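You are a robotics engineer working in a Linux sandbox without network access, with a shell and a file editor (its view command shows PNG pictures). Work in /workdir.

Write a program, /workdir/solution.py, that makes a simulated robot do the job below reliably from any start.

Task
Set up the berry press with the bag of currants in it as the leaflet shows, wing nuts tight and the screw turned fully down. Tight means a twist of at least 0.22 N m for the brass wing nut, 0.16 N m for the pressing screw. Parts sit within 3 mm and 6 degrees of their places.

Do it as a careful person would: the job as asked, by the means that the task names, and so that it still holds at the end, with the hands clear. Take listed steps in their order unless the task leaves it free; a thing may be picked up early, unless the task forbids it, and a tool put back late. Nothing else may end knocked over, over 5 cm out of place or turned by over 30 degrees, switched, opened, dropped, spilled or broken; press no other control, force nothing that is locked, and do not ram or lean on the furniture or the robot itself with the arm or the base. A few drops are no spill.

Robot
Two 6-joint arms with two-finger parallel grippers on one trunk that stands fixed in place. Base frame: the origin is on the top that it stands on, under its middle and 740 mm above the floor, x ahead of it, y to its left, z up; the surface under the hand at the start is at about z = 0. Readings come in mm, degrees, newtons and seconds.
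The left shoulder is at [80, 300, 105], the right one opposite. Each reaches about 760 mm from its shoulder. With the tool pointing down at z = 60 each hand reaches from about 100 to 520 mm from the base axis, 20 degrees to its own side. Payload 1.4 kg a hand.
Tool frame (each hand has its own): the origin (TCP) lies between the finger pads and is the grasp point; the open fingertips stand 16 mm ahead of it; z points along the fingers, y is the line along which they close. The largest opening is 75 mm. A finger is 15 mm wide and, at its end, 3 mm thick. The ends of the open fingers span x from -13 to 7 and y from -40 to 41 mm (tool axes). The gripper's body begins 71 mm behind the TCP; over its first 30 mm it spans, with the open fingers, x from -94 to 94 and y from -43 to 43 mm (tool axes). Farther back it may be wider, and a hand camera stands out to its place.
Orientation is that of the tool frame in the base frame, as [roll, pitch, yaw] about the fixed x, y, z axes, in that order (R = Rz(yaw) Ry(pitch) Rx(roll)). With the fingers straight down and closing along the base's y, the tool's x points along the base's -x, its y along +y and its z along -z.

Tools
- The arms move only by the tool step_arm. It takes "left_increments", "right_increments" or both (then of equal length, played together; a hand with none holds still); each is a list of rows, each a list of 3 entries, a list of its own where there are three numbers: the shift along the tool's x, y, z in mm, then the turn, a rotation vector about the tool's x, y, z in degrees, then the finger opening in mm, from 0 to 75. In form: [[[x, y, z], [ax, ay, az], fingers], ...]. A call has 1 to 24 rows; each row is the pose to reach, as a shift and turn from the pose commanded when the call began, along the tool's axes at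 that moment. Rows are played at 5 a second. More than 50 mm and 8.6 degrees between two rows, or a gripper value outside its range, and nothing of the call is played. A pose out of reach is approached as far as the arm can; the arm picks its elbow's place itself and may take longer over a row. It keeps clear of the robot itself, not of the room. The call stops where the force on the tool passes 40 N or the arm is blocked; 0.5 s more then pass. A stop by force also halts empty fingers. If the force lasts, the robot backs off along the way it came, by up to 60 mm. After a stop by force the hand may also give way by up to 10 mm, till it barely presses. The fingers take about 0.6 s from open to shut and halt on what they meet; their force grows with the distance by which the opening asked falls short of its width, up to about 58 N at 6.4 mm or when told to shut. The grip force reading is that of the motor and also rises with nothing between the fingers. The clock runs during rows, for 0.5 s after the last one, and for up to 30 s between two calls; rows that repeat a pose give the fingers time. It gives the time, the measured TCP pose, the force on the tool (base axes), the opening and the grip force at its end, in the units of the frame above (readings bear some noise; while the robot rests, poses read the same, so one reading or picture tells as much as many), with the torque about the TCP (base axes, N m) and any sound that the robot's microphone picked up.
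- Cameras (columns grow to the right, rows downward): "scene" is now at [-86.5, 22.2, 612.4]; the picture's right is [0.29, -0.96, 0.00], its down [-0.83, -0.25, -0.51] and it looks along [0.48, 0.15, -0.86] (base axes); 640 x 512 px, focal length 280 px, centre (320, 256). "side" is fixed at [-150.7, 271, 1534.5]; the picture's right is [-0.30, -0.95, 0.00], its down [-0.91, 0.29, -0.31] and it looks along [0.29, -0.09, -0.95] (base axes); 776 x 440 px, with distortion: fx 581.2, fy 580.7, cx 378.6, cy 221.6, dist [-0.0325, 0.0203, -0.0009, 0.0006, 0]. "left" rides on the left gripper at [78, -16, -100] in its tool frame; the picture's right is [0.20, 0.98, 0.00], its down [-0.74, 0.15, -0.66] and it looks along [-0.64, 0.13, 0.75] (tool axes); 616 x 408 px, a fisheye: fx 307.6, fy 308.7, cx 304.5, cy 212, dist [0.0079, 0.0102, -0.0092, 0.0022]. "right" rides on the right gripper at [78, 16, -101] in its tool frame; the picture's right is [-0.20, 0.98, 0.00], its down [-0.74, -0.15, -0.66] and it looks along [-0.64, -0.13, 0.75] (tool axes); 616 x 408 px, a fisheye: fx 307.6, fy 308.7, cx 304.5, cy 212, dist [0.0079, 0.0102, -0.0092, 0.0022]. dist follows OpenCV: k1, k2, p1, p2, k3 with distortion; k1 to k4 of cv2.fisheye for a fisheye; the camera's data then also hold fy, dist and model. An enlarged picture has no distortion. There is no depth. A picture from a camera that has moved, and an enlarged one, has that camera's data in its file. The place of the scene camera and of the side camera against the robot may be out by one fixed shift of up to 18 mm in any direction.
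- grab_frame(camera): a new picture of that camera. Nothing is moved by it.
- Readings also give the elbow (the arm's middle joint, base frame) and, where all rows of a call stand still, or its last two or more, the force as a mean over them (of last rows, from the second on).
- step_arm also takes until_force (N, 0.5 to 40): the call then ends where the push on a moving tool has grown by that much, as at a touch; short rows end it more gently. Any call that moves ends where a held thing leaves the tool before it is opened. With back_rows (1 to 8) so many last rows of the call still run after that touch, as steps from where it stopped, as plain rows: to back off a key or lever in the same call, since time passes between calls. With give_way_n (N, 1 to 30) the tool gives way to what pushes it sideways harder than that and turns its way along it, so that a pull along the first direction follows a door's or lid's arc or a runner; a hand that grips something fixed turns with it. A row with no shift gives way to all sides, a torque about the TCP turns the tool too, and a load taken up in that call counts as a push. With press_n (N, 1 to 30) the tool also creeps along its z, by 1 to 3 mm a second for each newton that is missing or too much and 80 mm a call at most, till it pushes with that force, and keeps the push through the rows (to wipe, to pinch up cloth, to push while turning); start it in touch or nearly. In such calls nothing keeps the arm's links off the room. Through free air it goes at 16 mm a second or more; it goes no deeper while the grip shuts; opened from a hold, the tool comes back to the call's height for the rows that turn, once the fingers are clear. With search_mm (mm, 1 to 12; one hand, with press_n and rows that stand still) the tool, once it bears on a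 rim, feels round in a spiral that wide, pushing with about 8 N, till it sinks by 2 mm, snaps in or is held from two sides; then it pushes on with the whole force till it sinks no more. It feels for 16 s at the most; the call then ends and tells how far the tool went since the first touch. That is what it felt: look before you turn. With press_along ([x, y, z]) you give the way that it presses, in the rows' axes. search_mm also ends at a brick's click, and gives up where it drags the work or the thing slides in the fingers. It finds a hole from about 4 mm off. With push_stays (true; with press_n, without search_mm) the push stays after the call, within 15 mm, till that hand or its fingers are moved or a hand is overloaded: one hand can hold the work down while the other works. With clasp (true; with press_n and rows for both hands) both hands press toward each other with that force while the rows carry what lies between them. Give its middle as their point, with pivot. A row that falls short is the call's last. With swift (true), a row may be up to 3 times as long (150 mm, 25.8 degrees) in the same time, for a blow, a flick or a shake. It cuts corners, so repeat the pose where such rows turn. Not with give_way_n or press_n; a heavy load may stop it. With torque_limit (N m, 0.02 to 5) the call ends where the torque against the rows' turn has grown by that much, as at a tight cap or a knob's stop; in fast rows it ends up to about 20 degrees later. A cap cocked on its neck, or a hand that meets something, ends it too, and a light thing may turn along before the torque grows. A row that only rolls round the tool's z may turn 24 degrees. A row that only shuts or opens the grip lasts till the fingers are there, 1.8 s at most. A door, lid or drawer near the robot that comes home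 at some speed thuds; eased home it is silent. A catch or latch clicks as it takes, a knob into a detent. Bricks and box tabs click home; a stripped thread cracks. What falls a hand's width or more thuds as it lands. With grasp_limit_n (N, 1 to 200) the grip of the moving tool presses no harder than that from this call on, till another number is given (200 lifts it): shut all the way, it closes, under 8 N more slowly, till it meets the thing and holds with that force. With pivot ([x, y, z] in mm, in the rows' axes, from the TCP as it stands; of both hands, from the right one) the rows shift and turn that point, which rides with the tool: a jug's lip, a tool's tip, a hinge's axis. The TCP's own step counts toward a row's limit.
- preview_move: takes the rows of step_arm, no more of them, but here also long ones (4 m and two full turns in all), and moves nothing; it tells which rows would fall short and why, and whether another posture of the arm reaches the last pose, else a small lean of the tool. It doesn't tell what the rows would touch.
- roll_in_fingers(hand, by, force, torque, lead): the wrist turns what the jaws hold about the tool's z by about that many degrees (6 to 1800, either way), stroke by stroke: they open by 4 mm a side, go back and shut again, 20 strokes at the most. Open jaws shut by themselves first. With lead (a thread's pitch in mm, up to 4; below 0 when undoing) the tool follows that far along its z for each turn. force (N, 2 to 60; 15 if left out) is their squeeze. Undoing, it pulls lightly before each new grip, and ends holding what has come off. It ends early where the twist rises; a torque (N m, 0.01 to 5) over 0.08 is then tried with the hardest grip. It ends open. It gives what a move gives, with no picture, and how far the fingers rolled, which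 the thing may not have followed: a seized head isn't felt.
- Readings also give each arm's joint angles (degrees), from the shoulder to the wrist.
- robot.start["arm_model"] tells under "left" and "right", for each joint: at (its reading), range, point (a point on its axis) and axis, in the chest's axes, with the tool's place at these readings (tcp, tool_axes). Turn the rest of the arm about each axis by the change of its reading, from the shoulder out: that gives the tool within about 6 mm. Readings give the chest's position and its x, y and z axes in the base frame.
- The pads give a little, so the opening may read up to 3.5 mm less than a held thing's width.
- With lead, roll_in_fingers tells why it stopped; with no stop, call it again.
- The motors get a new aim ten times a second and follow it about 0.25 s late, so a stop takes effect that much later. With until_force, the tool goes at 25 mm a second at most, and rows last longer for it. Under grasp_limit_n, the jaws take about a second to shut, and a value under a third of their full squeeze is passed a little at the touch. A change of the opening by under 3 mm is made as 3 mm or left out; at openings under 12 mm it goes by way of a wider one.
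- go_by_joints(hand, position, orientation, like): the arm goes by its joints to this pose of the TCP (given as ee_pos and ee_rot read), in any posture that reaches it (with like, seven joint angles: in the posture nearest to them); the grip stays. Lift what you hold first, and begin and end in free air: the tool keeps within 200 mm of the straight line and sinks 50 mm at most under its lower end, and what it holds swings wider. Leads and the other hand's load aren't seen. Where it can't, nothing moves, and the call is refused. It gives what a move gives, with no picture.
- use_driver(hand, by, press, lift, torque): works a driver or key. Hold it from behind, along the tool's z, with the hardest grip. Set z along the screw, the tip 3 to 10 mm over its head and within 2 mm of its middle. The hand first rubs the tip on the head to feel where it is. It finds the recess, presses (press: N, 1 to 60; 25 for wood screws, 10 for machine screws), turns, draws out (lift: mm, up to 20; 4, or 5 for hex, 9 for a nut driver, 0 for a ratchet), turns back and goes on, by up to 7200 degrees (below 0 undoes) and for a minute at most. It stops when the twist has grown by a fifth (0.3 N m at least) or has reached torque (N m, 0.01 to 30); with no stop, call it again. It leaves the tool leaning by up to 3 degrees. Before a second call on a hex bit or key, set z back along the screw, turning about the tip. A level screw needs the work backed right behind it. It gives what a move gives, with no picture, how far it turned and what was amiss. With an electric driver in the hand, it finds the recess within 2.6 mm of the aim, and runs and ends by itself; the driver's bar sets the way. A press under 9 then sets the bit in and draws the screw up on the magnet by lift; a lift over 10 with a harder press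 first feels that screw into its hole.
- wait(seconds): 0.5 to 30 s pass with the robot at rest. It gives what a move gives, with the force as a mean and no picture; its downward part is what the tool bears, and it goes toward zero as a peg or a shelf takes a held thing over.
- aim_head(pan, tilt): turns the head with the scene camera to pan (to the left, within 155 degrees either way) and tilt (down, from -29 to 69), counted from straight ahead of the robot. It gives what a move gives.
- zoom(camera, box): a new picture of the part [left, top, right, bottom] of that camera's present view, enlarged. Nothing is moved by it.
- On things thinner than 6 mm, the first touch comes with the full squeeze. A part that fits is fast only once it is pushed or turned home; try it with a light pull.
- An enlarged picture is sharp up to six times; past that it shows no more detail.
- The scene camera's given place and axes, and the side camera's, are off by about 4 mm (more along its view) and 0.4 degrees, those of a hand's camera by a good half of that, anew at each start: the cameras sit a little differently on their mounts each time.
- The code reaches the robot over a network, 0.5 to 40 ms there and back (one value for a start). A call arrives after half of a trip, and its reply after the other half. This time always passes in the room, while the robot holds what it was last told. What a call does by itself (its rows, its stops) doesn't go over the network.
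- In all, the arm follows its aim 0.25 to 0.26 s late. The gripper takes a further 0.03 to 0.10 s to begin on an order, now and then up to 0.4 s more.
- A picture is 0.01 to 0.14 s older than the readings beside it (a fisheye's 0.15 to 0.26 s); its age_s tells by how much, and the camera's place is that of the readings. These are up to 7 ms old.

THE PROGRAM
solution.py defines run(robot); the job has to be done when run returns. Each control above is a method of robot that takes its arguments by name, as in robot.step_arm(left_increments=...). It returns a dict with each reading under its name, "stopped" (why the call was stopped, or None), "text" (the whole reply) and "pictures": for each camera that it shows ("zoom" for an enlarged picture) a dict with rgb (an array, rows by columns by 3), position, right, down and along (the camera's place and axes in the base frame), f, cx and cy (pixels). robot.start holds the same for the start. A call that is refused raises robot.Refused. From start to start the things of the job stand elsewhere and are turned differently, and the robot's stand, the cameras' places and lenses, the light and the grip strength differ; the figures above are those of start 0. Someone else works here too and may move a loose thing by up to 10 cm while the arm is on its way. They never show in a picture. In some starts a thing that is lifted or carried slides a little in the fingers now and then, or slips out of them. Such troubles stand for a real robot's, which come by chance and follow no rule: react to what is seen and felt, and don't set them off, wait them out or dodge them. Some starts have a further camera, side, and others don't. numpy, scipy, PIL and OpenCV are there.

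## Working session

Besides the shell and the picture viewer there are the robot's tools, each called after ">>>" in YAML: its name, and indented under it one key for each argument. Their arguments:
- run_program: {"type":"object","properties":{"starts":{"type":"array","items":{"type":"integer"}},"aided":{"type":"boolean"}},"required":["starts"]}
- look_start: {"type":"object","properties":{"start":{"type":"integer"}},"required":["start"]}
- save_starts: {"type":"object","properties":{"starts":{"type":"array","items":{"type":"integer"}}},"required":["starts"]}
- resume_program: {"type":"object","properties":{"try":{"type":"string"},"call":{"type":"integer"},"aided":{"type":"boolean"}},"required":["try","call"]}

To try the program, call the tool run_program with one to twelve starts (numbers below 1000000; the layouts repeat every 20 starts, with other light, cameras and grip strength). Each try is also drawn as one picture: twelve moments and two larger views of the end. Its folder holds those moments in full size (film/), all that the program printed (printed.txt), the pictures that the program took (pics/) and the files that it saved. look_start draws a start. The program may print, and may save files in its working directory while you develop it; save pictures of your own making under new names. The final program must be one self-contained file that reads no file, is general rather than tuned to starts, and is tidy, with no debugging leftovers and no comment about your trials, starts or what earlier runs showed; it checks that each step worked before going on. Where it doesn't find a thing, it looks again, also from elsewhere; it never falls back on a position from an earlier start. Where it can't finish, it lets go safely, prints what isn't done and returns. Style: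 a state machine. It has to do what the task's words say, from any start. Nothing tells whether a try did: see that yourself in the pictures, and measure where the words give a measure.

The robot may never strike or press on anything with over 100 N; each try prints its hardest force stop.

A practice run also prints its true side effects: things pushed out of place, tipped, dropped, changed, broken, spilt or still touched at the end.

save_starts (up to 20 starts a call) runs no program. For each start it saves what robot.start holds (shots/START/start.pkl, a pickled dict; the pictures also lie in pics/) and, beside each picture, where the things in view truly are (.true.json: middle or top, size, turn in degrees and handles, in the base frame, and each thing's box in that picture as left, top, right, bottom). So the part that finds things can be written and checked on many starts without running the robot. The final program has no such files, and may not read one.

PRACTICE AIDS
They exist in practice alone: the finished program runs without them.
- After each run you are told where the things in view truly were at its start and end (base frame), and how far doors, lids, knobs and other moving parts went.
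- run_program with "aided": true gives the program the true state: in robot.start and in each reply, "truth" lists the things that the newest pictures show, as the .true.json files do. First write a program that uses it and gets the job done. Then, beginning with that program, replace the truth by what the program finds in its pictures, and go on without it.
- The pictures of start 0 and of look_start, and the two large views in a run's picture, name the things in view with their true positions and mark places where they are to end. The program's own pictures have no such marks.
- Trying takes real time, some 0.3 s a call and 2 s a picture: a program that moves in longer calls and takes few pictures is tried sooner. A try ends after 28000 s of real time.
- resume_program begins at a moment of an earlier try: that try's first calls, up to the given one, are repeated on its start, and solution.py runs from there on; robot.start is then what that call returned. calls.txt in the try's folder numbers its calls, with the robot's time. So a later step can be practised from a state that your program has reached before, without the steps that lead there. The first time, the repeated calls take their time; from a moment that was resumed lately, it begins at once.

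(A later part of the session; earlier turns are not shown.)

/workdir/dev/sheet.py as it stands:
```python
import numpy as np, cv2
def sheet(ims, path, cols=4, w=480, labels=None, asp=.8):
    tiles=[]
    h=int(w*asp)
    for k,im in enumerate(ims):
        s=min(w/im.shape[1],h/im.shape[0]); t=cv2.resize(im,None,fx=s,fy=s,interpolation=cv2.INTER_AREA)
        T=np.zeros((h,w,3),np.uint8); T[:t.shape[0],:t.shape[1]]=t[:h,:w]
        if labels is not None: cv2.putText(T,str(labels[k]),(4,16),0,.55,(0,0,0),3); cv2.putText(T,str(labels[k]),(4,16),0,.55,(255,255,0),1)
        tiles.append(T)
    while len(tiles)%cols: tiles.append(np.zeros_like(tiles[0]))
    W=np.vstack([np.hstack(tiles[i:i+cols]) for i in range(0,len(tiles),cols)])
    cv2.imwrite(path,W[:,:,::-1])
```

```bash
cd /workdir/dev && W=170 ./lg 041_start77 308 398 "tint|see . press|search|grid" | sed 's/inn [-0-9. ]*|/|/' | head -230
```

```text
[308 347] >l 2r -2.1 -0.0 -0.1 | 0.3 -1.1 -0.2 g0 @ 418.4 201.9 140.4 F 1.8 -1.2 -0.1 M -0.02 0.19 -0.04 gap 13.4 60.1 
[309 347] see l half 2 OK q0.59 v0.52 | press 1.1 0.2 36.1 -0.4 -0.8 91.0
[309 347] see l half 1 OK q0.61 v0.39 | press 1.8 -0.2 35.7 0.0 -0.4 -91.1
[309 347] see l pin 1 OK q0.67 v0.25 | press 68.1 0.8 55.3 0.2 1.0 0.1
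[310 348] >l 2r -1.8 -0.4 0.0 | 0.2 -0.8 -0.1 g0 @ 419.2 201.8 140.1 F 1.5 0.3 1.8 M -0.02 0.13 -0.03 gap 13.4 60.3 
[311 348] see l half 2 OK q0.56 v0.52 | press 1.2 0.1 36.1 -0.4 -0.8 91.0
[311 348] see l half 1 OK q0.60 v0.37 | press 2.0 -0.1 35.7 0.0 -0.4 -91.0
[311 348] see l pin 1 OK q0.75 v0.26 | press 67.9 0.8 55.4 0.2 1.5 0.1
[312 350] >l 2r -1.4 -0.4 0.0 | 0.2 -1.4 -0.0 g0 @ 419.0 201.7 141.1 F 1.4 -0.8 0.6 M -0.04 0.20 -0.02 gap 13.4 59.8 
[313 350] see l half 2 OK q0.56 v0.52 | press 1.3 0.1 36.1 -0.4 -0.8 91.0
[313 350] see l half 1 OK q0.60 v0.39 | press 2.1 -0.2 35.7 0.0 -0.4 -90.9
[313 350] see l pin 1 OK q0.62 v0.23 | press 69.6 0.9 56.4 0.1 0.2 -0.1
[313 350] == release | back pin pin 1 wall 572
[314 351] >l 1r 0.0 0.0 0.0 g29 @ 427.6 200.4 146.1 F 3.9 -0.1 1.4 M 0.00 0.06 -0.02 gap 28.4 0.0 
[315 353] >l 5r -20.3 -1.3 -37.8 | 0.0 -2.4 -0.3 g29 @ 423.0 199.9 189.1 F -0.1 -0.1 -1.9 M -0.02 -0.02 -0.02 gap 28.4 0.2 
[315 353] == check | back pin pin 1 wall 575
[316 353] see l half 1 OK q0.61 v0.12 | press 2.1 0.0 35.7 0.0 -0.4 -90.7
[316 353] see l pin 2 NO | press -71.2 -0.5 53.2 -0.5 -0.2 -15.2
[316 353] see l half 2 OK q0.53 v0.23 | press 1.5 0.3 36.1 -0.4 -0.8 91.0
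[316 353] see l pin 1 OK q0.77 v0.45 | press 79.8 0.6 50.6 -0.3 -0.8 0.2
[317 356] >l 10r 79.7 13.3 -108.7 | -0.5 15.6 68.8 g29 @ 289.8 207.2 221.1 F 1.7 -2.1 2.4 M -0.04 0.04 0.01 gap 28.4 0.0 
[318 357] >l 1r 0.0 0.0 0.0 g75 @ 289.8 207.4 221.6 F -1.7 1.6 -1.2 M -0.03 0.03 0.03 gap 74.9 0.2 
[319 357] see l half 1 OK q0.61 v0.73 | press 2.2 -0.3 35.7 0.0 -0.4 -91.0
[319 357] see l pin 2 OK q0.58 v0.74 | press -70.5 -0.6 53.4 -0.6 -0.1 -15.2
[319 357] see l half 2 OK q0.55 v0.88 | press 2.4 0.5 36.0 -0.4 -0.8 91.0
[319 357] see l pin 1 OK q0.78 v0.51 | press 78.4 0.1 51.6 -0.3 -1.0 0.3
[319 357] == plan | bag pin 1 wall 580
[319 357] == approach | back pin pin 1 left lean 24 w14.8 cost 1.9 final True wall 580
[320 360] >l 10r -53.8 73.3 96.4 | 9.6 -0.8 -66.4 g29 @ 414.0 205.9 175.9 F -3.5 1.1 -1.9 M 0.04 0.04 0.01 gap 28.5 0.1 
[321 360] see l pin 1 OK q0.62 v0.51 | press 77.7 0.6 51.8 0.1 -0.9 0.2
[321 360] == grasp | back pin pin 1 wall 583
[322 361] >l 4r 4.5 -3.6 20.3 | 0.4 0.1 -0.7 g29 @ 419.4 201.5 156.3 F 2.2 -0.5 2.2 M 0.03 0.08 0.01 gap 28.5 0.0 
[323 361] see l pin 1 OK q0.71 v0.48 | press 77.5 0.6 51.8 0.0 -0.8 0.2
[324 363] >l 5r 5.1 0.1 18.3 | -0.0 0.1 0.0 g29 @ 420.5 202.3 137.5 F 2.9 -0.7 1.8 M 0.02 0.02 0.02 gap 28.5 0.3 
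[325 363] see l pin 1 OK q0.67 v0.49 | press 77.4 0.5 52.1 -0.1 -0.9 0.2
[326 364] >l 3r 0.0 -0.0 0.0 g0 grasp_limit_n=60 @ 420.8 202.5 137.4 F 1.7 -1.4 2.1 M 0.05 0.06 0.04 gap 13.4 59.8 
[327 364] see l half 2 OK q0.51 v0.51 | press 2.0 0.7 36.0 -0.3 -0.7 91.0
[327 364] see l half 1 OK q0.57 v0.40 | press 2.0 0.0 35.7 0.0 -0.4 -90.9
[327 364] see l pin 1 OK q0.63 v0.23 | press 81.1 -2.3 52.2 -1.7 -2.5 0.2
[327 364] == fit | back pin pin 1 wall 591
[328 366] >l 3r 4.4 0.4 -4.3 | -1.4 2.6 0.7 g0 @ 420.0 200.1 139.9 F -3.5 0.8 -2.7 M -0.03 -0.11 0.00 gap 13.4 59.9 
[329 366] see l half 2 OK q0.52 v0.50 | press 1.6 0.6 36.0 -0.3 -0.7 91.0
[329 366] see l half 1 OK q0.56 v0.41 | press 1.9 -0.0 35.7 0.0 -0.4 -90.7
[329 366] see l pin 1 OK q0.67 v0.26 | press 78.0 -2.2 54.5 -0.9 -0.8 -0.1
[330 367] >l 2r 4.3 0.6 -1.0 | -0.7 0.6 0.3 g0 @ 418.8 200.3 138.8 F 3.5 -0.5 1.8 M -0.06 -0.03 -0.06 gap 13.4 59.6 
[331 367] see l half 2 OK q0.50 v0.52 | press 0.8 0.9 36.1 -0.3 -0.7 90.5
[331 367] see l half 1 OK q0.57 v0.41 | press 1.1 -0.1 35.7 0.0 -0.4 -90.3
[331 367] see l pin 1 OK q0.75 v0.22 | press 70.7 -2.2 54.6 -0.8 1.8 0.4
[332 369] >l 2r 1.3 0.9 0.8 | -0.6 -1.9 0.6 g0 @ 416.7 200.4 138.4 F 5.0 -0.2 1.0 M -0.06 0.03 -0.03 gap 13.4 60.0 
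[333 369] see l half 2 OK q0.50 v0.51 | press 0.3 1.2 36.1 -0.3 -0.7 90.4
[333 369] see l half 1 OK q0.56 v0.40 | press 0.4 -0.1 35.7 0.0 -0.4 -89.8
[333 369] see l pin 1 OK q0.70 v0.25 | press 68.0 -1.7 55.1 -0.3 1.0 0.5
[334 370] >l 2r -1.4 0.9 2.0 | -0.1 -0.9 0.5 g0 @ 416.7 200.7 137.8 F 3.9 -0.3 4.5 M -0.12 0.07 0.01 gap 13.4 60.1 
[335 370] see l half 2 OK q0.48 v0.49 | press 0.1 1.6 36.1 -0.3 -0.7 90.1
[335 370] see l half 1 OK q0.56 v0.41 | press 0.0 -0.2 35.7 0.0 -0.4 -89.6
[335 370] see l pin 1 OK q0.71 v0.28 | press 67.3 -1.9 55.3 -0.4 0.5 0.6
[336 372] >l 2r -2.2 1.0 2.6 | -0.1 -0.3 0.6 g0 @ 417.4 202.2 137.1 F -0.9 0.8 5.3 M -0.12 0.04 0.04 gap 13.4 60.7 
[337 372] see l half 2 OK q0.47 v0.51 | press -0.0 1.8 36.0 -0.3 -0.7 90.2
[337 372] see l half 1 OK q0.57 v0.41 | press -0.0 -0.1 35.7 0.0 -0.4 -89.4
[337 372] see l pin 1 OK q0.70 v0.29 | press 66.2 -1.8 55.5 -0.6 0.8 0.6
[338 373] >l 2r -2.7 0.9 3.1 | -0.2 -0.7 0.6 g0 @ 418.5 202.8 137.0 F -1.8 -0.4 7.8 M -0.12 0.05 0.02 gap 13.4 60.2 
[339 373] see l half 2 OK q0.49 v0.50 | press 0.3 1.8 36.1 -0.3 -0.7 89.9
[339 373] see l half 1 OK q0.57 v0.41 | press 0.1 -0.2 35.7 0.0 -0.4 -89.3
[339 373] see l pin 1 OK q0.66 v0.30 | press 67.5 -1.9 55.4 -0.6 0.3 -0.0
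[340 374] >l 2r -2.3 0.8 2.7 | -0.5 -0.3 0.2 g0 @ 421.4 202.4 136.0 F -5.4 -0.2 7.1 M -0.19 0.12 -0.01 gap 13.4 60.0 
[341 374] see l half 2 OK q0.45 v0.52 | press 1.3 2.3 36.1 -0.3 -0.7 90.4
[341 374] see l half 1 OK q0.53 v0.43 | press 1.1 -0.6 35.7 0.0 -0.4 -89.2
[341 374] see l pin 1 OK q0.67 v0.30 | press 69.5 -2.4 54.6 -0.7 0.5 -0.8
[342 376] >l 2r -0.7 0.8 1.2 | -0.8 -0.4 -0.2 g0 @ 423.0 202.6 135.5 F -1.6 -1.0 10.7 M -0.11 0.14 -0.07 gap 13.4 60.1 
[343 376] see l half 2 OK q0.45 v0.52 | press 2.5 2.7 36.1 -0.3 -0.7 90.6
[343 376] see l half 1 OK q0.53 v0.45 | press 2.2 -1.1 35.8 0.0 -0.4 -88.6
[343 376] see l pin 1 OK q0.70 v0.27 | press 71.3 -2.3 54.4 -0.8 0.5 -0.8
[344 377] >l 2r 0.5 0.7 0.4 | -0.7 -0.5 -0.2 g0 @ 425.3 202.0 134.9 F -0.6 -1.2 10.4 M -0.21 0.15 -0.06 gap 13.4 59.9 
[345 377] see l half 2 NO q0.42 v0.56 | press 2.4 2.9 36.1 -0.3 -0.7 90.6
[345 377] see l half 1 OK q0.48 v0.51 | press 6.0 -3.7 35.8 0.0 -0.4 -86.4
[345 377] see l pin 1 OK q0.60 v0.28 | press 73.8 -2.0 54.0 -0.4 1.2 -0.3
[346 379] >l 2r 3.1 1.0 -0.9 | -0.4 -1.3 -0.0 g0 @ 424.4 202.0 134.7 F -3.4 -0.1 7.5 M -0.28 0.05 -0.01 gap 13.4 60.2 
[347 379] see l half 2 NO q0.44 v0.56 | press 2.4 2.9 36.1 -0.3 -0.7 90.6
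[347 379] see l half 1 OK q0.50 v0.48 | press 5.7 -3.6 35.8 0.0 -0.4 -86.3
[347 379] see l pin 1 OK q0.73 v0.56 | press 56.7 -4.4 59.1 -0.7 5.8 0.3
[348 381] >l 5r 1.3 0.4 -3.8 | 3.0 4.5 -2.6 g0 @ 424.5 205.4 136.0 F -5.1 -0.4 0.7 M -0.08 -0.20 0.04 gap 13.4 60.3 
[348 381] !! Trouble the pin does not go into its place
[348 381] == recover | back pin pin 1 wall 632
[349 381] see l half 2 OK q0.49 v0.52 | press 2.2 2.8 36.1 -0.3 -0.6 91.3
[349 381] see l half 1 OK q0.50 v0.38 | press 5.0 -2.5 35.8 -0.0 -0.4 -86.5
[349 381] see l pin 1 OK q0.52 v0.63 | press 52.2 -4.1 60.8 -2.6 13.0 -0.0
[349 381] == release | back pin pin 1 wall 633
[350 382] >l 2r -2.9 2.8 2.8 | -1.3 -1.1 -0.0 g0 @ 425.3 205.3 135.4 F -2.2 0.2 4.5 M -0.12 -0.06 -0.04 gap 13.4 60.5 
[351 383] >l 1r -0.0 0.0 -0.0 g29 @ 421.8 209.6 130.9 F 1.0 -0.7 0.4 M -0.02 0.02 0.03 gap 28.4 0.0 
[352 384] >l 4r -3.9 4.4 -35.4 | -1.7 0.9 0.2 g29 @ 410.9 213.8 165.4 F -3.1 1.9 -1.4 M -0.03 -0.01 -0.02 gap 28.4 0.1 
[352 384] == check | back pin pin 1 wall 638
[353 384] see l half 1 OK q0.56 v0.31 | press -0.4 -0.3 35.8 -0.0 -0.4 -88.1
[353 384] see l pin 2 NO | press -70.7 -0.6 53.4 -0.6 -0.1 -15.2
[353 384] see l half 2 OK q0.51 v0.34 | press 1.3 1.3 36.1 -0.3 -0.7 91.2
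[353 384] see l pin 1 NO q0.40 v0.57 | press 48.4 2.6 52.8 0.0 0.0 1.0
[354 387] >l 7r 100.8 13.6 -93.1 | 8.7 7.1 -25.6 g29 @ 282.2 219.5 211.2 F 1.6 -1.1 2.5 M 0.01 -0.04 -0.05 gap 28.4 0.1 
[355 388] >l 1r 0.0 0.0 0.0 g75 @ 281.4 219.1 210.8 F 2.6 0.8 1.4 M 0.01 0.01 -0.03 gap 75.0 0.1 
[356 388] see l half 1 OK q0.58 v0.75 | press 0.3 -0.3 35.8 -0.0 -0.4 -88.1
[356 388] see l pin 2 OK q0.50 v0.70 | press -71.0 -2.1 52.5 -0.4 -0.0 -15.1
[356 388] see l half 2 OK q0.56 v0.72 | press 0.9 0.8 36.2 -0.3 -0.6 92.0
[356 388] see l pin 1 OK q0.66 v0.98 | press 51.3 3.0 56.5 0.6 0.2 0.8
[356 388] == plan | bag pin 1 wall 643
[356 388] == approach | back pin pin 1 left lean 32 w14.8 cost 2.3 final True wall 644
[357 390] >l 5r -74.6 -50.0 61.9 | -2.7 -13.7 25.5 g29 @ 383.8 204.1 181.9 F -2.3 0.7 -0.4 M -0.04 0.02 0.05 gap 28.4 0.1 
[358 390] see l pin 1 OK q0.47 v0.74 | press 52.3 2.3 55.6 0.0 0.0 0.9
[358 390] == grasp | back pin pin 1 wall 646
[359 392] >l 5r 5.0 -0.9 23.8 | 0.5 -0.4 0.1 g29 @ 392.1 202.4 160.0 F -0.3 -1.4 0.8 M 0.02 0.02 0.03 gap 28.4 0.1 
[360 392] see l pin 1 NO q0.40 v0.60 | press 52.4 2.2 55.5 0.0 0.1 0.9
[361 394] >l 5r 5.3 1.8 17.9 | -0.0 0.1 -0.0 g29 @ 396.5 203.8 142.4 F -0.5 -0.6 1.8 M 0.03 0.03 0.01 gap 28.4 0.1 
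[362 394] see l pin 1 OK q0.46 v0.76 | press 52.3 1.9 55.4 0.1 0.2 1.0
[363 395] >l 3r -0.0 0.0 0.0 g0 grasp_limit_n=60 @ 396.3 203.6 142.2 F -0.4 -0.1 1.3 M 0.02 0.04 0.01 gap 0.0 41.0 
[363 395] !! Trouble the fingers shut to 0 mm, not on the pin
[363 395] == recover | back pin pin 1 wall 651
[364 396] >l 1r -0.0 0.0 0.0 g20 @ 396.6 203.5 141.0 F -3.3 1.3 -0.7 M 0.02 0.03 -0.01 gap 20.0 0.2 
[365 397] >l 4r -7.7 0.0 -12.9 g20 @ 398.4 202.8 155.4 F -2.3 0.2 -2.3 M -0.02 -0.03 -0.01 gap 20.0 0.1 
[366 403] >l 24r 466.4 526.6 -309.0 | -68.8 -5.4 -96.9 g20 @ -173.8 713.7 186.5 F 2.8 -3.9 -2.7 M 0.03 0.02 0.04 gap 20.0 0.1 
[367 404] >l 2r -2.2 44.4 2.6 | -3.1 -0.3 -3.4 g20 @ -212.3 692.4 183.2 F 2.2 -3.2 -1.6 M -0.01 -0.03 0.04 gap 20.0 0.1 
[367 404] == hunt | back pin pin 1 wall 656
[368 409] >l 23r 528.0 -217.3 -482.7 | 68.4 9.7 121.9 g20 @ 372.8 234.1 209.8 F 1.3 0.5 0.9 M -0.04 -0.04 -0.01 gap 20.0 0.2 
[369 410] >l 1r 0.0 0.0 0.0 g75 @ 371.7 234.9 209.3 F 2.0 -0.8 2.8 M 0.02 0.02 0.01 gap 75.0 0.1 
[370 410] see l pin 1 OK q0.89 v0.51 | press 68.5 3.1 54.2 -1.1 1.4 1.9
[370 410] == audit | back pin pin 1 wall 662
[371 413] >l 8r 63.6 -43.6 -32.9 | -16.8 0.4 51.9 g75 @ 293.3 207.0 221.6 F 2.3 -1.5 1.6 M -0.09 0.04 -0.05 gap 75.0 0.1 
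[372 413] see l half 1 OK q0.63 v0.70 | press 0.4 -0.2 35.8 0.0 -0.4 -88.2
[372 413] see l pin 2 OK q0.49 v0.73 | press -71.1 -2.7 52.6 -0.4 0.0 -15.1
[372 413] see l half 2 OK q0.57 v0.89 | press 1.2 1.0 36.2 -0.3 -0.6 92.7
[372 413] see l pin 1 OK q0.80 v0.50 | press 68.6 4.5 54.6 -0.1 1.3 1.9
[372 413] == plan | bag pin 1 wall 665
[372 413] == approach | front pin pin 2 left lean 24 w14.8 cost 2.7 final True wall 665
[373 416] >l 10r 8.2 -43.6 24.3 | 9.8 0.6 -66.6 g29 @ 265.8 202.9 181.0 F 1.0 -1.0 0.8 M 0.03 0.01 -0.03 gap 28.4 0.1 
[374 416] see l pin 2 OK q0.71 v0.66 | press -71.2 -3.0 52.4 -0.3 0.1 -0.2
[374 416] == grasp | front pin pin 2 wall 667
[375 418] >l 5r 4.1 -2.5 24.4 | 0.6 -0.2 -0.4 g29 @ 271.7 199.8 155.8 F -0.9 -1.5 1.5 M 0.05 0.05 0.03 gap 28.4 0.0 
[376 418] see l pin 2 OK q0.60 v0.67 | press -71.2 -3.2 52.3 -0.3 0.2 -0.2
[377 419] >l 4r 3.3 0.3 17.1 | 0.1 0.0 0.4 g29 @ 274.2 200.5 138.5 F 0.4 -0.6 1.2 M 0.02 0.02 0.02 gap 28.4 0.1 
[378 419] see l pin 2 OK q0.61 v0.65 | press -71.0 -3.3 52.4 -0.3 0.2 -0.2
[379 420] >l 3r 0.0 0.0 0.0 g0 grasp_limit_n=60 @ 274.0 200.0 138.5 F -2.1 0.9 0.6 M 0.02 -0.02 0.03 gap 13.2 60.4 
[380 420] see l half 2 OK q0.54 v0.38 | press 1.1 1.0 36.2 -0.2 -0.6 92.8
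[380 420] see l half 1 OK q0.50 v0.57 | press 0.8 -0.5 35.8 0.0 -0.4 -88.1
[380 420] see l pin 2 OK q0.50 v0.33 | press -70.7 -2.6 52.9 -0.1 -0.3 -0.1
[380 420] == fit | front pin pin 2 wall 675
[381 422] >l 2r 0.9 2.1 -0.9 | -0.1 0.3 -0.2 g0 @ 274.0 201.0 138.4 F 2.1 -2.4 1.7 M 0.02 0.03 0.02 gap 13.2 60.1 
[382 422] see l half 2 OK q0.53 v0.39 | press 1.0 1.2 36.2 -0.2 -0.6 92.8
[382 422] see l half 1 OK q0.52 v0.58 | press 1.0 -0.4 35.8 0.0 -0.4 -88.1
[382 422] see l pin 2 OK q0.50 v0.33 | press -70.5 -2.1 52.8 -0.1 -0.6 -0.2
[383 424] >l 2r -0.1 1.3 -0.6 | -0.2 0.5 -0.1 g0 @ 274.2 201.7 139.5 F -1.2 0.2 0.1 M 0.00 0.00 0.04 gap 13.2 59.9 
[384 424] see l half 2 OK q0.55 v0.38 | press 0.8 1.3 36.2 -0.2 -0.6 92.7
[384 424] see l half 1 OK q0.53 v0.57 | press 1.1 -0.2 35.8 0.0 -0.4 -88.4
[384 424] see l pin 2 OK q0.57 v0.33 | press -71.1 -1.8 53.8 -0.4 -0.2 0.1
[385 425] >l 2r 0.1 0.7 0.1 | -0.2 0.1 0.2 g0 @ 274.2 201.7 139.6 F -2.8 0.8 -0.3 M -0.03 -0.04 0.04 gap 13.2 60.1 
[386 425] see l half 2 OK q0.54 v0.38 | press 0.7 1.3 36.2 -0.2 -0.6 92.6
[386 425] see l half 1 OK q0.54 v0.58 | press 1.2 -0.1 35.8 0.0 -0.4 -88.6
[386 425] see l pin 2 OK q0.54 v0.36 | press -71.6 -1.8 54.0 -0.3 0.1 0.1
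[387 426] >l 2r 0.1 0.7 0.2 | -0.1 -0.1 0.1 g0 @ 273.6 202.5 139.5 F 2.5 -3.3 0.9 M 0.02 0.03 0.04 gap 13.3 60.2 
[388 426] see l half 2 OK q0.53 v0.38 | press 0.5 1.6 36.2 -0.2 -0.6 92.4
[388 426] see l half 1 OK q0.54 v0.58 | press 1.1 0.1 35.7 0.0 -0.3 -88.9
[388 426] see l pin 2 OK q0.54 v0.35 | press -72.0 -1.1 54.1 -0.3 -0.0 -0.1
[389 428] >l 2r 0.0 0.5 0.4 | -0.2 0.0 -0.0 g0 @ 273.5 203.3 139.2 F 2.1 -3.0 1.9 M 0.06 -0.01 0.03 gap 13.3 60.1 
[390 428] see l half 2 OK q0.53 v0.39 | press 0.4 1.8 36.2 -0.2 -0.6 92.0
[390 428] see l half 1 OK q0.53 v0.58 | press 1.1 0.3 35.7 0.0 -0.3 -89.2
[390 428] see l pin 2 OK q0.50 v0.33 | press -72.0 -0.4 53.7 -0.4 -0.0 -0.1
[390 428] == release | front pin pin 2 wall 694
[391 429] >l 1r 0.0 0.0 -0.0 g29 @ 273.2 203.5 139.1 F -0.2 0.4 -0.7 M -0.07 0.00 0.00 gap 29.3 0.1 
[392 431] >l 5r -7.2 0.6 -39.3 | -0.1 0.4 0.3 g29 @ 265.8 204.0 178.9 F -1.3 1.9 -2.1 M -0.02 -0.02 -0.05 gap 29.3 0.1 
[392 431] == check | front pin pin 2 wall 697
[393 431] see l half 1 OK q0.55 v0.68 | press 0.9 0.5 35.7 0.0 -0.3 -89.0
[393 431] see l half 2 OK q0.60 v0.68 | press 0.3 1.8 36.2 -0.2 -0.6 92.2
[393 431] see l pin 1 OK q0.78 v0.46 | press 69.1 4.9 53.2 0.9 2.2 1.9
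[393 431] see l pin 2 OK q0.60 v0.69 | press -72.6 1.5 52.8 1.1 0.5 -0.2
[394 432] >l 3r -30.9 21.0 -25.1 | 4.9 3.8 -6.0 g29 @ 285.5 226.8 214.8 F -3.2 -0.2 -2.6 M 0.00 -0.06 0.03 gap 29.3 0.1 
[395 434] >l 1r 0.0 0.0 0.0 g75 @ 284.8 226.9 214.6 F -0.2 0.3 -1.2 M -0.03 0.04 0.01 gap 75.0 0.0 
[396 434] see l half 1 OK q0.60 v0.75 | press 0.5 0.5 35.7 0.0 -0.3 -89.3
[396 434] see l half 2 OK q0.60 v0.83 | press 0.0 1.8 36.2 -0.2 -0.6 92.1
[396 434] see l pin 1 OK q0.80 v0.51 | press 69.0 4.3 53.0 0.6 2.3 1.9
[396 434] see l pin 2 OK q0.51 v0.77 | press -73.4 1.4 52.7 1.0 0.9 -0.2
[396 434] == plan | bag pin 2 wall 702
[396 434] == approach | bag bag left lean 24 w17 cost 1.0 final True wall 702
[397 437] >l 8r -190.1 139.0 152.4 | -9.2 -5.9 -7.8 g37 @ 502.0 372.5 108.3 F -6.9 -1.0 -1.9 M -0.03 -0.05 0.00 gap 37.0 0.0 
[398 437] see l bag OK q0.49 v1.01 | at 513.9 381.9 0.0
[398 437] == grasp | bag bag wall 705
```

```bash
cd /workdir/dev && cat src/h_places.py; ls ../runs/041_start77; cat ck.py
```

```text
# ---------------------------------------------------------------------------------- the leaflet

GRID_SEAT, HALF_SEAT = RECESS_FLOOR + 0.2, TRAY_FLOOR + 1
PIN_SEAT = HALF_SEAT + TOP_LUG - PIN_SHAFT
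BAG_SEAT = GRID_SEAT + GRID_HEIGHT
DISC_SEAT = BAG_SEAT + 53
NUT_START, NUT_SEAT, NUT_PITCH = 168.6, POST_SHOULDER + YOKE_EYE, 1.75
SCREW_START, SCREW_SEAT, SCREW_PITCH = 156.3, DISC_SEAT + 27.5, 6


@dataclass(frozen=True)
class Stop:
    """A point on a part's way, given from its seat. It is steered there to a tolerance, or with none, pushed there.

    A push ends at so much force, and aims beyond the stop where the part has to bear firmly on its seat.
    """
    up: float
    tolerance: float = 0
    aside: float = 0
    guided: bool = True
    hop: float = 0
    speed: float = 25
    force: float = 14
    beyond: float = 0

    @property
    def offset(self):
        return shift(0, self.aside, self.up)


@dataclass(frozen=True, eq=False)
class Step:
    """A step of the leaflet: where a part is put, in the press's axes, and the way by which it comes there.

    At guided stops the part lines up with those of the guiding steps, in the given shares of their twist.
    A threaded part is then turned down by its travel.
    """
    title: str
    seat: np.ndarray
    way: tuple
    guides: tuple = ()
    shares: tuple = (1, 1, 0, 0, 0, 1)
    travel: float = 0

    @property
    def kind(self):
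        return self.title.split()[-1]

    @property
    def seats(self):
        """The seat in each of the turns that it allows."""
        return self.seat @ (turn(Z, np.arange(0, 360, 15)) if self.travel else symmetries(KINDS[self.kind]))


BASKET = ("left half", "right half")
PIN_WAY = (Stop(80), Stop(66, 0.8, hop=6), *(Stop(up, speed=10, force=8) for up in (57, 47, 32, 21, 11)),
           Stop(4, 1.2, guided=False))
NUT_WAY = (Stop(23), Stop(11.5, 0.9, hop=6), Stop(1))
STEPS = (
    Step("grid", shift(z=GRID_SEAT), (Stop(36), Stop(9.5, 1, hop=6), Stop(0.5))),
    Step("left half", shift(z=HALF_SEAT) @ turn(Z, 90), (Stop(32, 0, 7), Stop(13, 2.5, 3), Stop(0.8, 1)),
         ("grid",), (0.6, 0, 0, 0, 0, 0)),
    Step("right half", shift(z=HALF_SEAT) @ turn(Z, -90),
         (Stop(74, 0, -14), Stop(62, 2, -19.5), Stop(30, 2.5, -19.5), Stop(3, 2.5, -19), Stop(0.5, 1.3, -18),
          Stop(0.5, 1.1, -0.3)), ("left half",), (0.8, 0.5, 1, 0, 0, 0.6)),
    Step("front pin", shift(-LUG_SPACING, 0, PIN_SEAT), PIN_WAY, BASKET),
    Step("back pin", shift(LUG_SPACING, 0, PIN_SEAT), PIN_WAY, BASKET),
    Step("bag", shift(z=BAG_SEAT), (Stop(100), Stop(86, 2.5), Stop(40), Stop(8), Stop(2, 0.8))),
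    Step("disc", shift(z=DISC_SEAT), (Stop(48), Stop(32, 0.9, hop=6), Stop(22), Stop(1, guided=False)), BASKET),
    Step("yoke", shift(z=POST_SHOULDER), (Stop(48), Stop(36, 0.8, hop=6), Stop(25), Stop(0.5))),
    Step("left nut", shift(0, POST_SPACING, NUT_START), NUT_WAY, travel=NUT_START - NUT_SEAT),
    Step("right nut", shift(0, -POST_SPACING, NUT_START), NUT_WAY, travel=NUT_START - NUT_SEAT),
    Step("screw", shift(z=SCREW_START), (Stop(22), Stop(10, 1.2, hop=6), Stop(0, beyond=2.5)), ("yoke",),
         travel=SCREW_START - SCREW_SEAT),
)
calls.txt
film
film.png
log.txt
ov
pics
printed.txt
solution.py
st
# summary of troubles from logs
import sys,glob,re
for f in sorted(glob.glob(f'/workdir/runs/{sys.argv[1]}_start*/log.txt')):
    L=open(f).read().split('\n'); print(f.split('/')[-2], *[re.sub(r'\s+',' ',l)[:110] for l in L if 'Trouble' in l or 'Traceback' in l or re.search('== (hunt|shove|set_aside)',l)],sep='\n   ')
```

```bash
cd /workdir/dev && cat cr.py | head -30; python3 cr.py 041/77:303:pin1_ok 041/77:316:pin1_ok 041/77:319:pin1_ok 041/77:347:pin1_ok 041/77:356:pin1_ok 041/77:372:pin1_ok c=2 w=616
```

```text
import sys,glob,cv2
from sheet import sheet
fs=[];cols=3;w=460
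for a in sys.argv[1:]:
    if a.startswith('c='): cols=int(a[2:]); continue
    if a.startswith('w='): w=int(a[2:]); continue
    run,n,*k=a.split(':')
    fs+=sorted(glob.glob(f'/workdir/runs/{run.replace("/","_start")}/ov/{int(n):04d}_{"".join(k)}*.jpg'))[:1]
sheet([cv2.imread(f)[:,:,::-1] for f in fs],'/workdir/m.png',min(cols,len(fs)),w,[f.split('/')[-3][-2:]+' '+f.split('/')[-1] for f in fs],asp=408/616)
```

```bash
cd /workdir/dev && cat src/d_belief.py src/g_eyes.py
```

```text
# ---------------------------------------------------------------------------------- the belief

ON_TOP = np.array([1, 1, 0, 0, 0, 1])
ARM_WANDER = np.array([0.9, 0.9, 0.9, 0.25, 0.25, 0.25])


@dataclass
class Place:
    """A thing's pose is its parent's, then the pivot, an uncertain twist about it, and the remainder."""
    parent: str
    pivot: np.ndarray
    remainder: np.ndarray


class Belief:
    """A Kalman filter over the errors of the arms and cameras and the places of the things.

    Methods that take a state also take a stack of states, which gives their derivatives.
    """

    def __init__(self):
        self.state, self.covariance = np.zeros(0), np.zeros((0, 0))
        self.slots, self.places, self.joints, self.last_seen = {}, {}, {}, {}
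        self.define("head shift", [11, 11, 11])
        self.define("head mount", [3, 3, 5, 0.4, 0.4, 0.4])
        for hand in SIDE:
            self.define(hand + " base", [4, 4, 4, 0.8, 0.8, 0.8], [0, 0, -3, 0, -0.8, 0])
            self.define(hand + " zeros", [1.5, 1.5, 1.5, 2.2, 2.2, 2.2])
            self.define(hand + " sag", [0, 0.06, 0.06, 0.3, 0.5, 0], [0, 0.1, 0.07, 0.4, 0.7, 0])
            self.define(hand + " wander", ARM_WANDER)
            self.define(hand + " mount", [1.8, 1.8, 3.5, 0.25, 0.25, 0.25])

    def define(self, key, sigmas, mean=0):
        if key not in self.slots:
            self.slots[key] = slice(len(self.state), len(self.state) + len(sigmas))
            self.state = np.pad(self.state, (0, len(sigmas)))
            self.covariance = np.pad(self.covariance, (0, len(sigmas)))
        slot = self.slots[key]
        self.state[slot] = mean
        self.covariance[slot] = self.covariance[:, slot] = 0
        self.loosen(key, sigmas)

    def loosen(self, key, sigmas):
        self.covariance[self.slots[key], self.slots[key]] += np.diag(np.square(sigmas))

    def loosen_along(self, name, way):
        step = np.r_[way, 0, 0, 0]
        self.covariance[self.slots[name], self.slots[name]] += np.outer(step, step)

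    def value(self, key, state=None):
        return (self.state if state is None else state)[..., self.slots[key]]

    def moved(self, hand, joints):
        """Take an arm's new joint readings. What was known of its small errors fades as it moves."""
        travel = norm(joints - self.joints.get(hand, joints))
        self.joints[hand] = joints
        if travel > 0.02:
            kept, slot = np.exp(-(travel + 1.5) / 30), self.slots[hand + " wander"]
            self.state[slot] *= kept
            self.covariance[slot] *= kept
            self.covariance[:, slot] *= kept
            self.loosen(hand + " wander", ARM_WANDER * np.sqrt(1 - kept ** 2))

    def base(self, hand, state=None):
        return shoulder(hand) @ shift(z=-105) @ twist(self.value(hand + " base", state)) @ shift(z=105)

    def joint_errors(self, hand, joints, state=None):
        return self.value(hand + " zeros", state) + self.value(hand + " sag", state) * gravity_torques(joints)

    def frames(self, hand, joints=None, state=None):
        """Where an arm's links and tool truly are at these joint readings."""
        joints = self.joints[hand] if joints is None else joints
        frames = links(self.base(hand, state), joints + self.joint_errors(hand, joints, state))
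        return frames[:-1] + [frames[-1] @ twist(self.value(hand + " wander", state))]

    def joints_for(self, hand, tool):
        """The joint readings at which the tool truly is at a pose."""
        true = solve(self.base(hand), tool @ inv(twist(self.value(hand + " wander"))))
        return true - self.joint_errors(hand, true - self.joint_errors(hand, true))

    def pose(self, name, state=None):
        """The pose of a hand's tool or of a thing, in the base frame."""
        if name == "table":
            return HERE
        if name in SIDE:
            return self.frames(name, state=state)[-1]
        place = self.places[name]
        return self.pose(place.parent, state) @ place.pivot @ twist(self.value(name, state)) @ place.remainder

    def relative(self, name, other):
        return inv(self.pose(other)) @ self.pose(name)

    def middle(self, name):
        return apply(self.pose(name), [kind_of(name).shape.centre])[0]

    @property
    def missing(self):
        return [name for name in THINGS if name not in self.places]

    def forget(self, name):
        """Drop a thing and what stands in it, noting where it was."""
        gone = {other: self.middle(other) for other, place in self.places.items() if name in (other, place.parent)}
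        self.last_seen.update(gone)
        for other in gone:
            del self.places[other]

    def held_by(self, hand):
        return next((name for name, place in self.places.items() if place.parent == hand), None)

    def eye(self, picture, state=None):
        """The true pose of the camera that has just taken this picture."""
        camera = picture.camera
        if camera == "scene":
            error = shift(*np.moveaxis(self.value("head shift", state), -1, 0))
            return error @ picture.stated @ twist(self.value("head mount", state))
        mount = inv(links(shoulder(camera), self.joints[camera])[-1]) @ picture.stated
        return self.pose(camera, state) @ mount @ twist(self.value(camera + " mount", state))

    def linearise(self, function):
        """A pose that depends on the state, and the derivative of its twist."""
        pose = function(self.state)
        varied = function(self.state + 1e-3 * np.eye(len(self.state)))
        return pose, untwist(inv(pose) @ varied).T / 1e-3

    def put(self, name, parent, pose, sigmas, about=None):
        """Start afresh with a thing at a pose on its parent, uncertain about a pivot in the parent's axes."""
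        pivot = shift(*apply(pose, [kind_of(name).shape.centre])[0]) if about is None else about
        self.places[name] = Place(parent, pivot, inv(pivot) @ pose)
        self.define(name, sigmas)

    def hand_on(self, name, parent, pose, kept, sigmas, about=None):
        """Give a thing a new parent. The twist from this pose on it is kept in part, and else settles to zero."""
        pivot = shift(*pose[:3, 3]) if about is None else about
        place = Place(parent, pivot, inv(pivot) @ pose)

        def offset(state):
            return untwist(inv(self.pose(parent, state) @ pivot) @ self.pose(name, state) @ inv(place.remainder)) * kept

        mean, slot = offset(self.state), self.slots[name]
        change = np.eye(len(self.state))
        change[slot] = (offset(self.state + 1e-3 * change) - mean).T / 1e-3
        self.state[slot], self.covariance = mean, change @ self.covariance @ change.T
        self.places[name] = place
        self.loosen(name, sigmas)

    def observe(self, slopes, miss, noise):
        gain = np.linalg.solve(slopes @ self.covariance @ slopes.T + noise, slopes @ self.covariance).T
        self.state = self.state + gain @ miss
        self.covariance = self.covariance - gain @ slopes @ self.covariance
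        self.covariance = (self.covariance + self.covariance.T) / 2


class Surroundings:
    """The other things, by which to judge where one thing can be."""

    def __init__(self, belief, name, without=()):
        self.points = kind_of(name).shape.cloud(kind_of(name).shape.radius / 10)
        self.tree = cKDTree(np.vstack([apply(belief.pose(other), kind_of(other).shape.cloud(3))
                                       for other in belief.places if other not in (name, *without)] + [MAST.cloud(8)]))

    def near(self, pose, distance):
        return self.tree.query(apply(pose, self.points), distance_upper_bound=distance)[0] < distance

    def admit(self, pose):
        return self.near(pose, 5).mean() < 0.2

    def support(self, pose, tolerance):
        """Whether the thing's middle is over what it touches."""
        points = apply(pose, self.points)
        touching = points[self.near(pose, tolerance) | (points[:, 2] < tolerance)] - points.mean(0)
        return (touching @ turn(Z, np.arange(0, 360, 30))[:, :3, 0].T).max(0, initial=-np.inf).min() > -tolerance / 2


# ---------------------------------------------------------------------------------- seeing

GOOD_MATCH, FAIR_MATCH, SURE_MATCH, CONVINCING = 0.42, 0.5, 0.55, 0.68
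LIKELY, LEAST_TINT = 0.3, 0.25
HEAD_PLAY = 3
LEANING = np.array([3, 3, 3, 6, 6, 6])
LEDGES = (0, 10, 40, 105, 127)
TILES = tuple((x, y) for y in range(600, -601, -300) for x in (190, 490))
SWEEP = ((450, 180), (480, 450), (330, 680), (100, 600), (250, 420), (150, 150))


def model_noise(shape, pose):
    """The covariance of a body's twist that the flaws of its model leave, most along the line of sight."""
    sight = shape.centre - inv(pose)[:3, 3]
    noise = np.diag([0.2 ** 2] * 3 + [np.degrees(0.15 / shape.radius) ** 2] * 3)
    noise[:3, :3] += np.outer(sight, sight) * (0.15 / shape.radius) ** 2
    lever = np.eye(6)
    lever[:3, 3:] = np.radians(np.cross(np.eye(3), shape.centre))
    return lever @ noise @ lever.T


def on_top(spread, turned):
    """The sigmas of a thing that can slide on what it stands on."""
    return np.array([spread, spread, 0, 0, 0, turned])


@dataclass
class Guess:
    """Where a picture suggests that a thing lies: flat on the table, or leaning on something."""
    score: float
    pose: np.ndarray
    picture: Picture
    leaning: bool = False
    quality: float = 0


def best_of(guesses, count, possible, least=LIKELY):
    """So many of the guesses with the highest scores, among those whose poses are possible."""
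    ranked = sorted((guess for guess in guesses if guess.score > least), key=lambda guess: -guess.score)
    return list(itertools.islice((guess for guess in ranked if possible(guess.pose)), count))


class Eyes:
    """Finds and measures things in pictures, and tells the belief."""

    def __init__(self, rig):
        self.rig, self.belief = rig, rig.belief
        self.doubtful = set()

    def cover(self, picture, but=()):
        """A test for points, in the camera's axes, that the robot or a thing hides."""
        eye = inv(self.belief.eye(picture))
        bodies = [(kind_of(name).shape, eye @ self.belief.pose(name)) for name in self.belief.places if name not in but]
        bodies += [(gripper_shape(round(self.rig.gap[hand])), eye @ self.belief.pose(hand)) for hand in SIDE]
        bodies.append((MAST, eye))
        centres, radii = [], []
        for hand in SIDE:
            points, sizes = balls_at(hand, 0, self.belief.frames(hand))
            thick = sizes > (40 if hand == picture.camera else 14.5)
            centres.append(apply(eye, points[thick]))
            radii.append(sizes[thick])
        return lambda points: hidden(points, bodies) | behind_balls(points, np.vstack(centres), np.concatenate(radii))

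    def match(self, picture, name):
        """The best fit of a thing near where it is expected, with what the filter needs to use it."""
        pose, slopes = self.belief.linearise(
            lambda state: inv(self.belief.eye(picture, state)) @ self.belief.pose(name, state))
        shape = kind_of(name).shape
        noise = model_noise(shape, pose)
        covariance = slopes @ self.belief.covariance @ slopes.T + noise
        found = Fit(picture, shape, pose, covariance, self.cover(picture, [name])).best()
        if found and not kind_of(name).period:
            found.information[5] = found.information[:, 5] = 0
        return found, pose, slopes, noise

    def tints(self, picture, name, pose=None):
        """How much a thing shows of each of its colours, the most telling first; NaN if too little of it is in view."""
        kind = kind_of(name)
        pose = inv(self.belief.eye(picture)) @ self.belief.pose(name) if pose is None else pose
        surface = kind.shape.cloud(kind.shape.radius / 16)
        points, colours = apply(pose, surface), kind.colours(surface)
        pixels = picture.project(points)
        seen = picture.shows(pixels) & ~self.cover(picture, [name])(points) & ~hidden(points, [(kind.shape, pose)])
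        columns, rows = pixels[seen].round().astype(int).T
        shares = [picture.colours[colour, rows, columns][colours[seen] == colour] for colour in np.unique(colours)]
        return [share.mean() for share in shares if len(share) >= 12] or [np.nan] if kind.colour else [1]

    def credit(self, picture, name, found):
        """How well a fit bears a thing out: by its edges, by how much of it is in view, and by its colours."""
        tints = self.tints(picture, name, found.pose) if found else [0]
        if tints[0] > LEAST_TINT:
            flaws = 0.6 * max(0.6 - found.in_view, 0) + 0.06 * (tints[-1] < LEAST_TINT)
            return found.quality / kind_of(name).clarity - flaws
        return 0

    def absorb(self, found, pose, slopes, noise):
        noise = noise + np.linalg.inv(found.information + 1e-4 * np.eye(6))
        self.belief.observe(slopes, untwist(inv(pose) @ found.pose), noise)

    def measure(self, picture, name, doubt=None, least=GOOD_MATCH):
        """Refine a thing's place from a picture. With doubt, it may have moved that much. Says if it was seen."""
        before = self.belief.covariance.copy()
        if doubt is not None:
            self.belief.loosen(name, doubt)
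        match = self.match(picture, name)
        if match[0] is None or match[0].quality < least * kind_of(name).clarity:
            self.belief.covariance = before
            return False
        self.absorb(*match)
        return True

    def follow(self, picture, name, doubt, most):
        """Measure a thing that has moved little, as a rule, but may have moved more."""
        clarity = kind_of(name).clarity
        before, matches = self.belief.covariance.copy(), []
        for sigmas, handicap, in_view in ((np.zeros(6) if doubt is None else doubt, 0, 0), (most, 0.06, 0.15)):
            self.belief.loosen(name, sigmas)
            match = self.match(picture, name)
            quality = match[0].quality - handicap if match[0] and match[0].in_view > in_view else 0
            matches.append((quality, sigmas, match))
            self.belief.covariance = before.copy()
            if quality > 0.62 * clarity:
                break
        quality, sigmas, match = max(matches, key=lambda entry: entry[0])
        if quality < GOOD_MATCH * clarity:
            return False
        self.belief.loosen(name, sigmas)
        self.absorb(*match)
        return True

    def mistaken(self, picture, name, fallen=False):
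        """Turn a thing to that one of its likenesses which the picture bears out best. Says if it was wrong."""
        kind, place, before = kind_of(name), self.belief.places[name], self.belief.covariance.copy()
        remainder, turns = place.remainder, list(turn(Z, kind.likenesses))
        if fallen and kind is KINDS["half"]:
            turns.append(shift(z=HALF_HEIGHT) @ turn(X, 180))
        self.belief.loosen(name, on_top(1.5, 6))

        def quality(other):
            place.remainder = remainder @ other
            found = self.match(picture, name)[0]
            return found.quality - 0.02 * (other is not HERE) if found else 0

        best = max([HERE, *turns], key=quality) if turns else HERE
        place.remainder = remainder @ best
        if best is HERE:
            self.belief.covariance = before
        else:
            self.measure(picture, name)
        return best is not HERE

    def glance(self, name, doubt=None):
        """Measure a thing in a close-up of the scene camera."""
        picture = self.rig.close_up(self.belief.middle(name), kind_of(name).shape.radius + 25)
        return self.measure(picture, name, doubt)

    def top_view(self, picture, centre, reach, margin=180, but=()):
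        return TopView(picture, self.belief.eye(picture), self.cover(picture, but), centre, reach, margin)

    def suppose(self, name, guess):
        """Put a thing where it is guessed to be, and fit it to the picture."""
        self.belief.put(name, "table", guess.pose, LEANING if guess.leaning else on_top(5, 5))
        sight = self.belief.middle(name) - self.belief.eye(guess.picture)[:3, 3]
        self.belief.loosen_along(name, 12 * guess.leaning * sight / norm(sight))
        return self.match(guess.picture, name)

    def sift(self, name, guesses):
        """Those guesses that their pictures bear out."""
        for guess in guesses:
            guess.quality = self.credit(guess.picture, name, self.suppose(name, guess)[0]) - 0.04 * guess.leaning
            del self.belief.places[name]
        return [guess for guess in guesses if guess.quality >= SURE_MATCH]

    def adopt(self, name, guesses):
        """Place a thing by the best of the guesses. Says if there is any."""
        if not guesses:
            return False
        guess = max(guesses, key=lambda guess: guess.score + guess.quality)
        match, picture = self.suppose(name, guess), guess.picture
        self.belief.loosen(name, on_top(40, 20))
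        self.absorb(*match)
        self.mistaken(picture, name)
        self.belief.loosen(name, on_top(HEAD_PLAY, 1) * (picture.camera == "scene"))
        if guess.quality < CONVINCING and name in PARTS:
            self.doubtful.add(name)
        if name == "holder":
            self.look_into_holder(picture if picture.camera != "scene" else
                                  self.rig.close_up(self.belief.middle(name) + (0, 0, 20), 100))
        return True

    def identify(self, name, views):
        """Find a missing thing that lies in its usual way on the table."""
        kind, others = kind_of(name), Surroundings(self.belief, name)
        guesses = [Guess(score, pose, view.picture) for view in views
                   for score, pose in view.search(kind, kind.lying(kind.rests[0]))]
        if self.adopt(name, self.sift(name, best_of(guesses, 5, others.admit))):
            for view in views:
                body = (kind.shape, inv(self.belief.eye(view.picture)) @ self.belief.pose(name))
                view.hide(lambda points: hidden(points, [body]))

    def discover(self, name, picture, point):
        """Look round a point for a missing thing, however it lies and whatever it lies on. Says if it was found."""
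        kind, others = kind_of(name), Surroundings(self.belief, name)
        unlike = [other for other in self.belief.places if other == "press" or not kind.looks_like(kind_of(other))]
        view = self.top_view(picture, point, 180, but=unlike if kind.colour else ())

        def stable(pose):
            return others.support(pose, 14)

        guesses = [Guess(score, pose, picture, level > 0) for rest, level in itertools.product(kind.rests, LEDGES)
                   for score, pose in view.search(kind, kind.lying(rest, level))]
        guesses = best_of(guesses, 20, stable, 0.6 * LIKELY)
        likely = best_of(guesses, 6, stable)
        good = self.sift(name, likely + [replace(guess, leaning=True) for guess in likely if not guess.leaning])
        if name != "holder" and all(guess.quality < CONVINCING for guess in good):
            spots = []
            for guess in guesses:
                spot = apply(guess.pose, [kind.shape.centre])[0]
                apart = all(norm(view.seen_at(spot, 0) - view.seen_at(other, 0)) > 40 for other, _ in spots)
                if apart and len(spots) < 2:
                    spots.append((spot, apply(guess.pose, kind.shape.corners)[:, 2].min()))
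            leaning = [Guess(*view.search_cell(kind, kind.lying(attitude, level), spot, 24)[0], picture, True)
                       for spot, level in spots for attitude in kind.attitudes]
            good += self.sift(name, best_of(leaning, 8, stable))
        return self.adopt(name, good)

    def identify_missing(self, views):
        for name in THINGS:
            if name in self.belief.missing and ("holder" in self.belief.places or not name.startswith("pin")):
                self.identify(name, views)

    def take_stock(self, picture, point):
        """Measure the loose things round a point, forget those that have plainly gone, and look into the holder."""
        for name in THINGS[1:]:
            place = self.belief.places.get(name)
            if place and place.parent == "table" and norm(self.belief.middle(name) - point) < 250:
                seen = self.measure(picture, name, on_top(2, 2), SURE_MATCH)
                if not seen and self.tints(picture, name)[0] < LEAST_TINT / 2:
                    self.belief.forget(name)
                elif name == "holder":
                    self.look_into_holder(picture)

    def choose(self, picture, name, parent, poses, sigmas, least=SURE_MATCH):
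        """Place a thing at that one of the poses on its parent which the picture bears out best. Says if any is."""
        def quality(pose):
            self.belief.put(name, parent, pose, sigmas)
            found = self.match(picture, name)[0]
            return found.quality if found else 0

        self.belief.put(name, parent, max(poses, key=quality) if len(poses) > 1 else poses[0], sigmas)
        if not self.measure(picture, name, least=least) or self.tints(picture, name)[0] < LEAST_TINT:
            del self.belief.places[name]
        return name in self.belief.places

    def look_into_holder(self, picture):
        """Find the pins in their holes, all the way down or not, and the screw if it stands in its own."""
        if not self.measure(picture, "holder", on_top(1, 1)):
            return
        pins = [name for name in self.belief.missing if name.startswith("pin")]
        taken = [self.belief.relative(name, "holder") for name in self.belief.places if name.startswith("pin")]
        for hole in PIN_HOLES:
            if pins and all(norm(pose[:2, 3] - hole[:2, 3]) > 10 for pose in taken):
                jammed = hole @ shift(z=np.arange(0, 36, 7))
                if (self.choose(picture, pins[0], "holder", [hole], (0.6, 0.6, 0.3, 1.5, 1.5, 0))
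                        or self.choose(picture, pins[0], "holder", jammed, (1.2, 1.2, 2.5, 3, 3, 0), GOOD_MATCH)):
                    pins.pop(0)
        if "screw" in self.belief.missing:
            poses = SCREW_HOLE @ turn(Z, np.arange(0, 180, 30))
            self.choose(picture, "screw", "holder", poses, (0.7, 0.7, 0.3, 1.5, 1.5, 12), 0.65)

    def survey(self):
        """Set the scene camera right by the arms' feet, then find the things on the table."""
        for hand in SIDE:
            self.belief.put("foot " + hand, "table", shift(*shoulder(hand)[:2, 3]), np.zeros(6))
            self.glance("foot " + hand)
        views = [self.top_view(self.rig.close_up((700, y, 60), 420), (800, y), 300, 500) for y in (-300, 300)]
        for name in ("leaflet", "basin"):
            if name not in self.belief.places:
                self.identify(name, views)
        self.identify_missing([self.top_view(self.rig.close_up((*tile, 20), 230), tile, 150) for tile in TILES])
```

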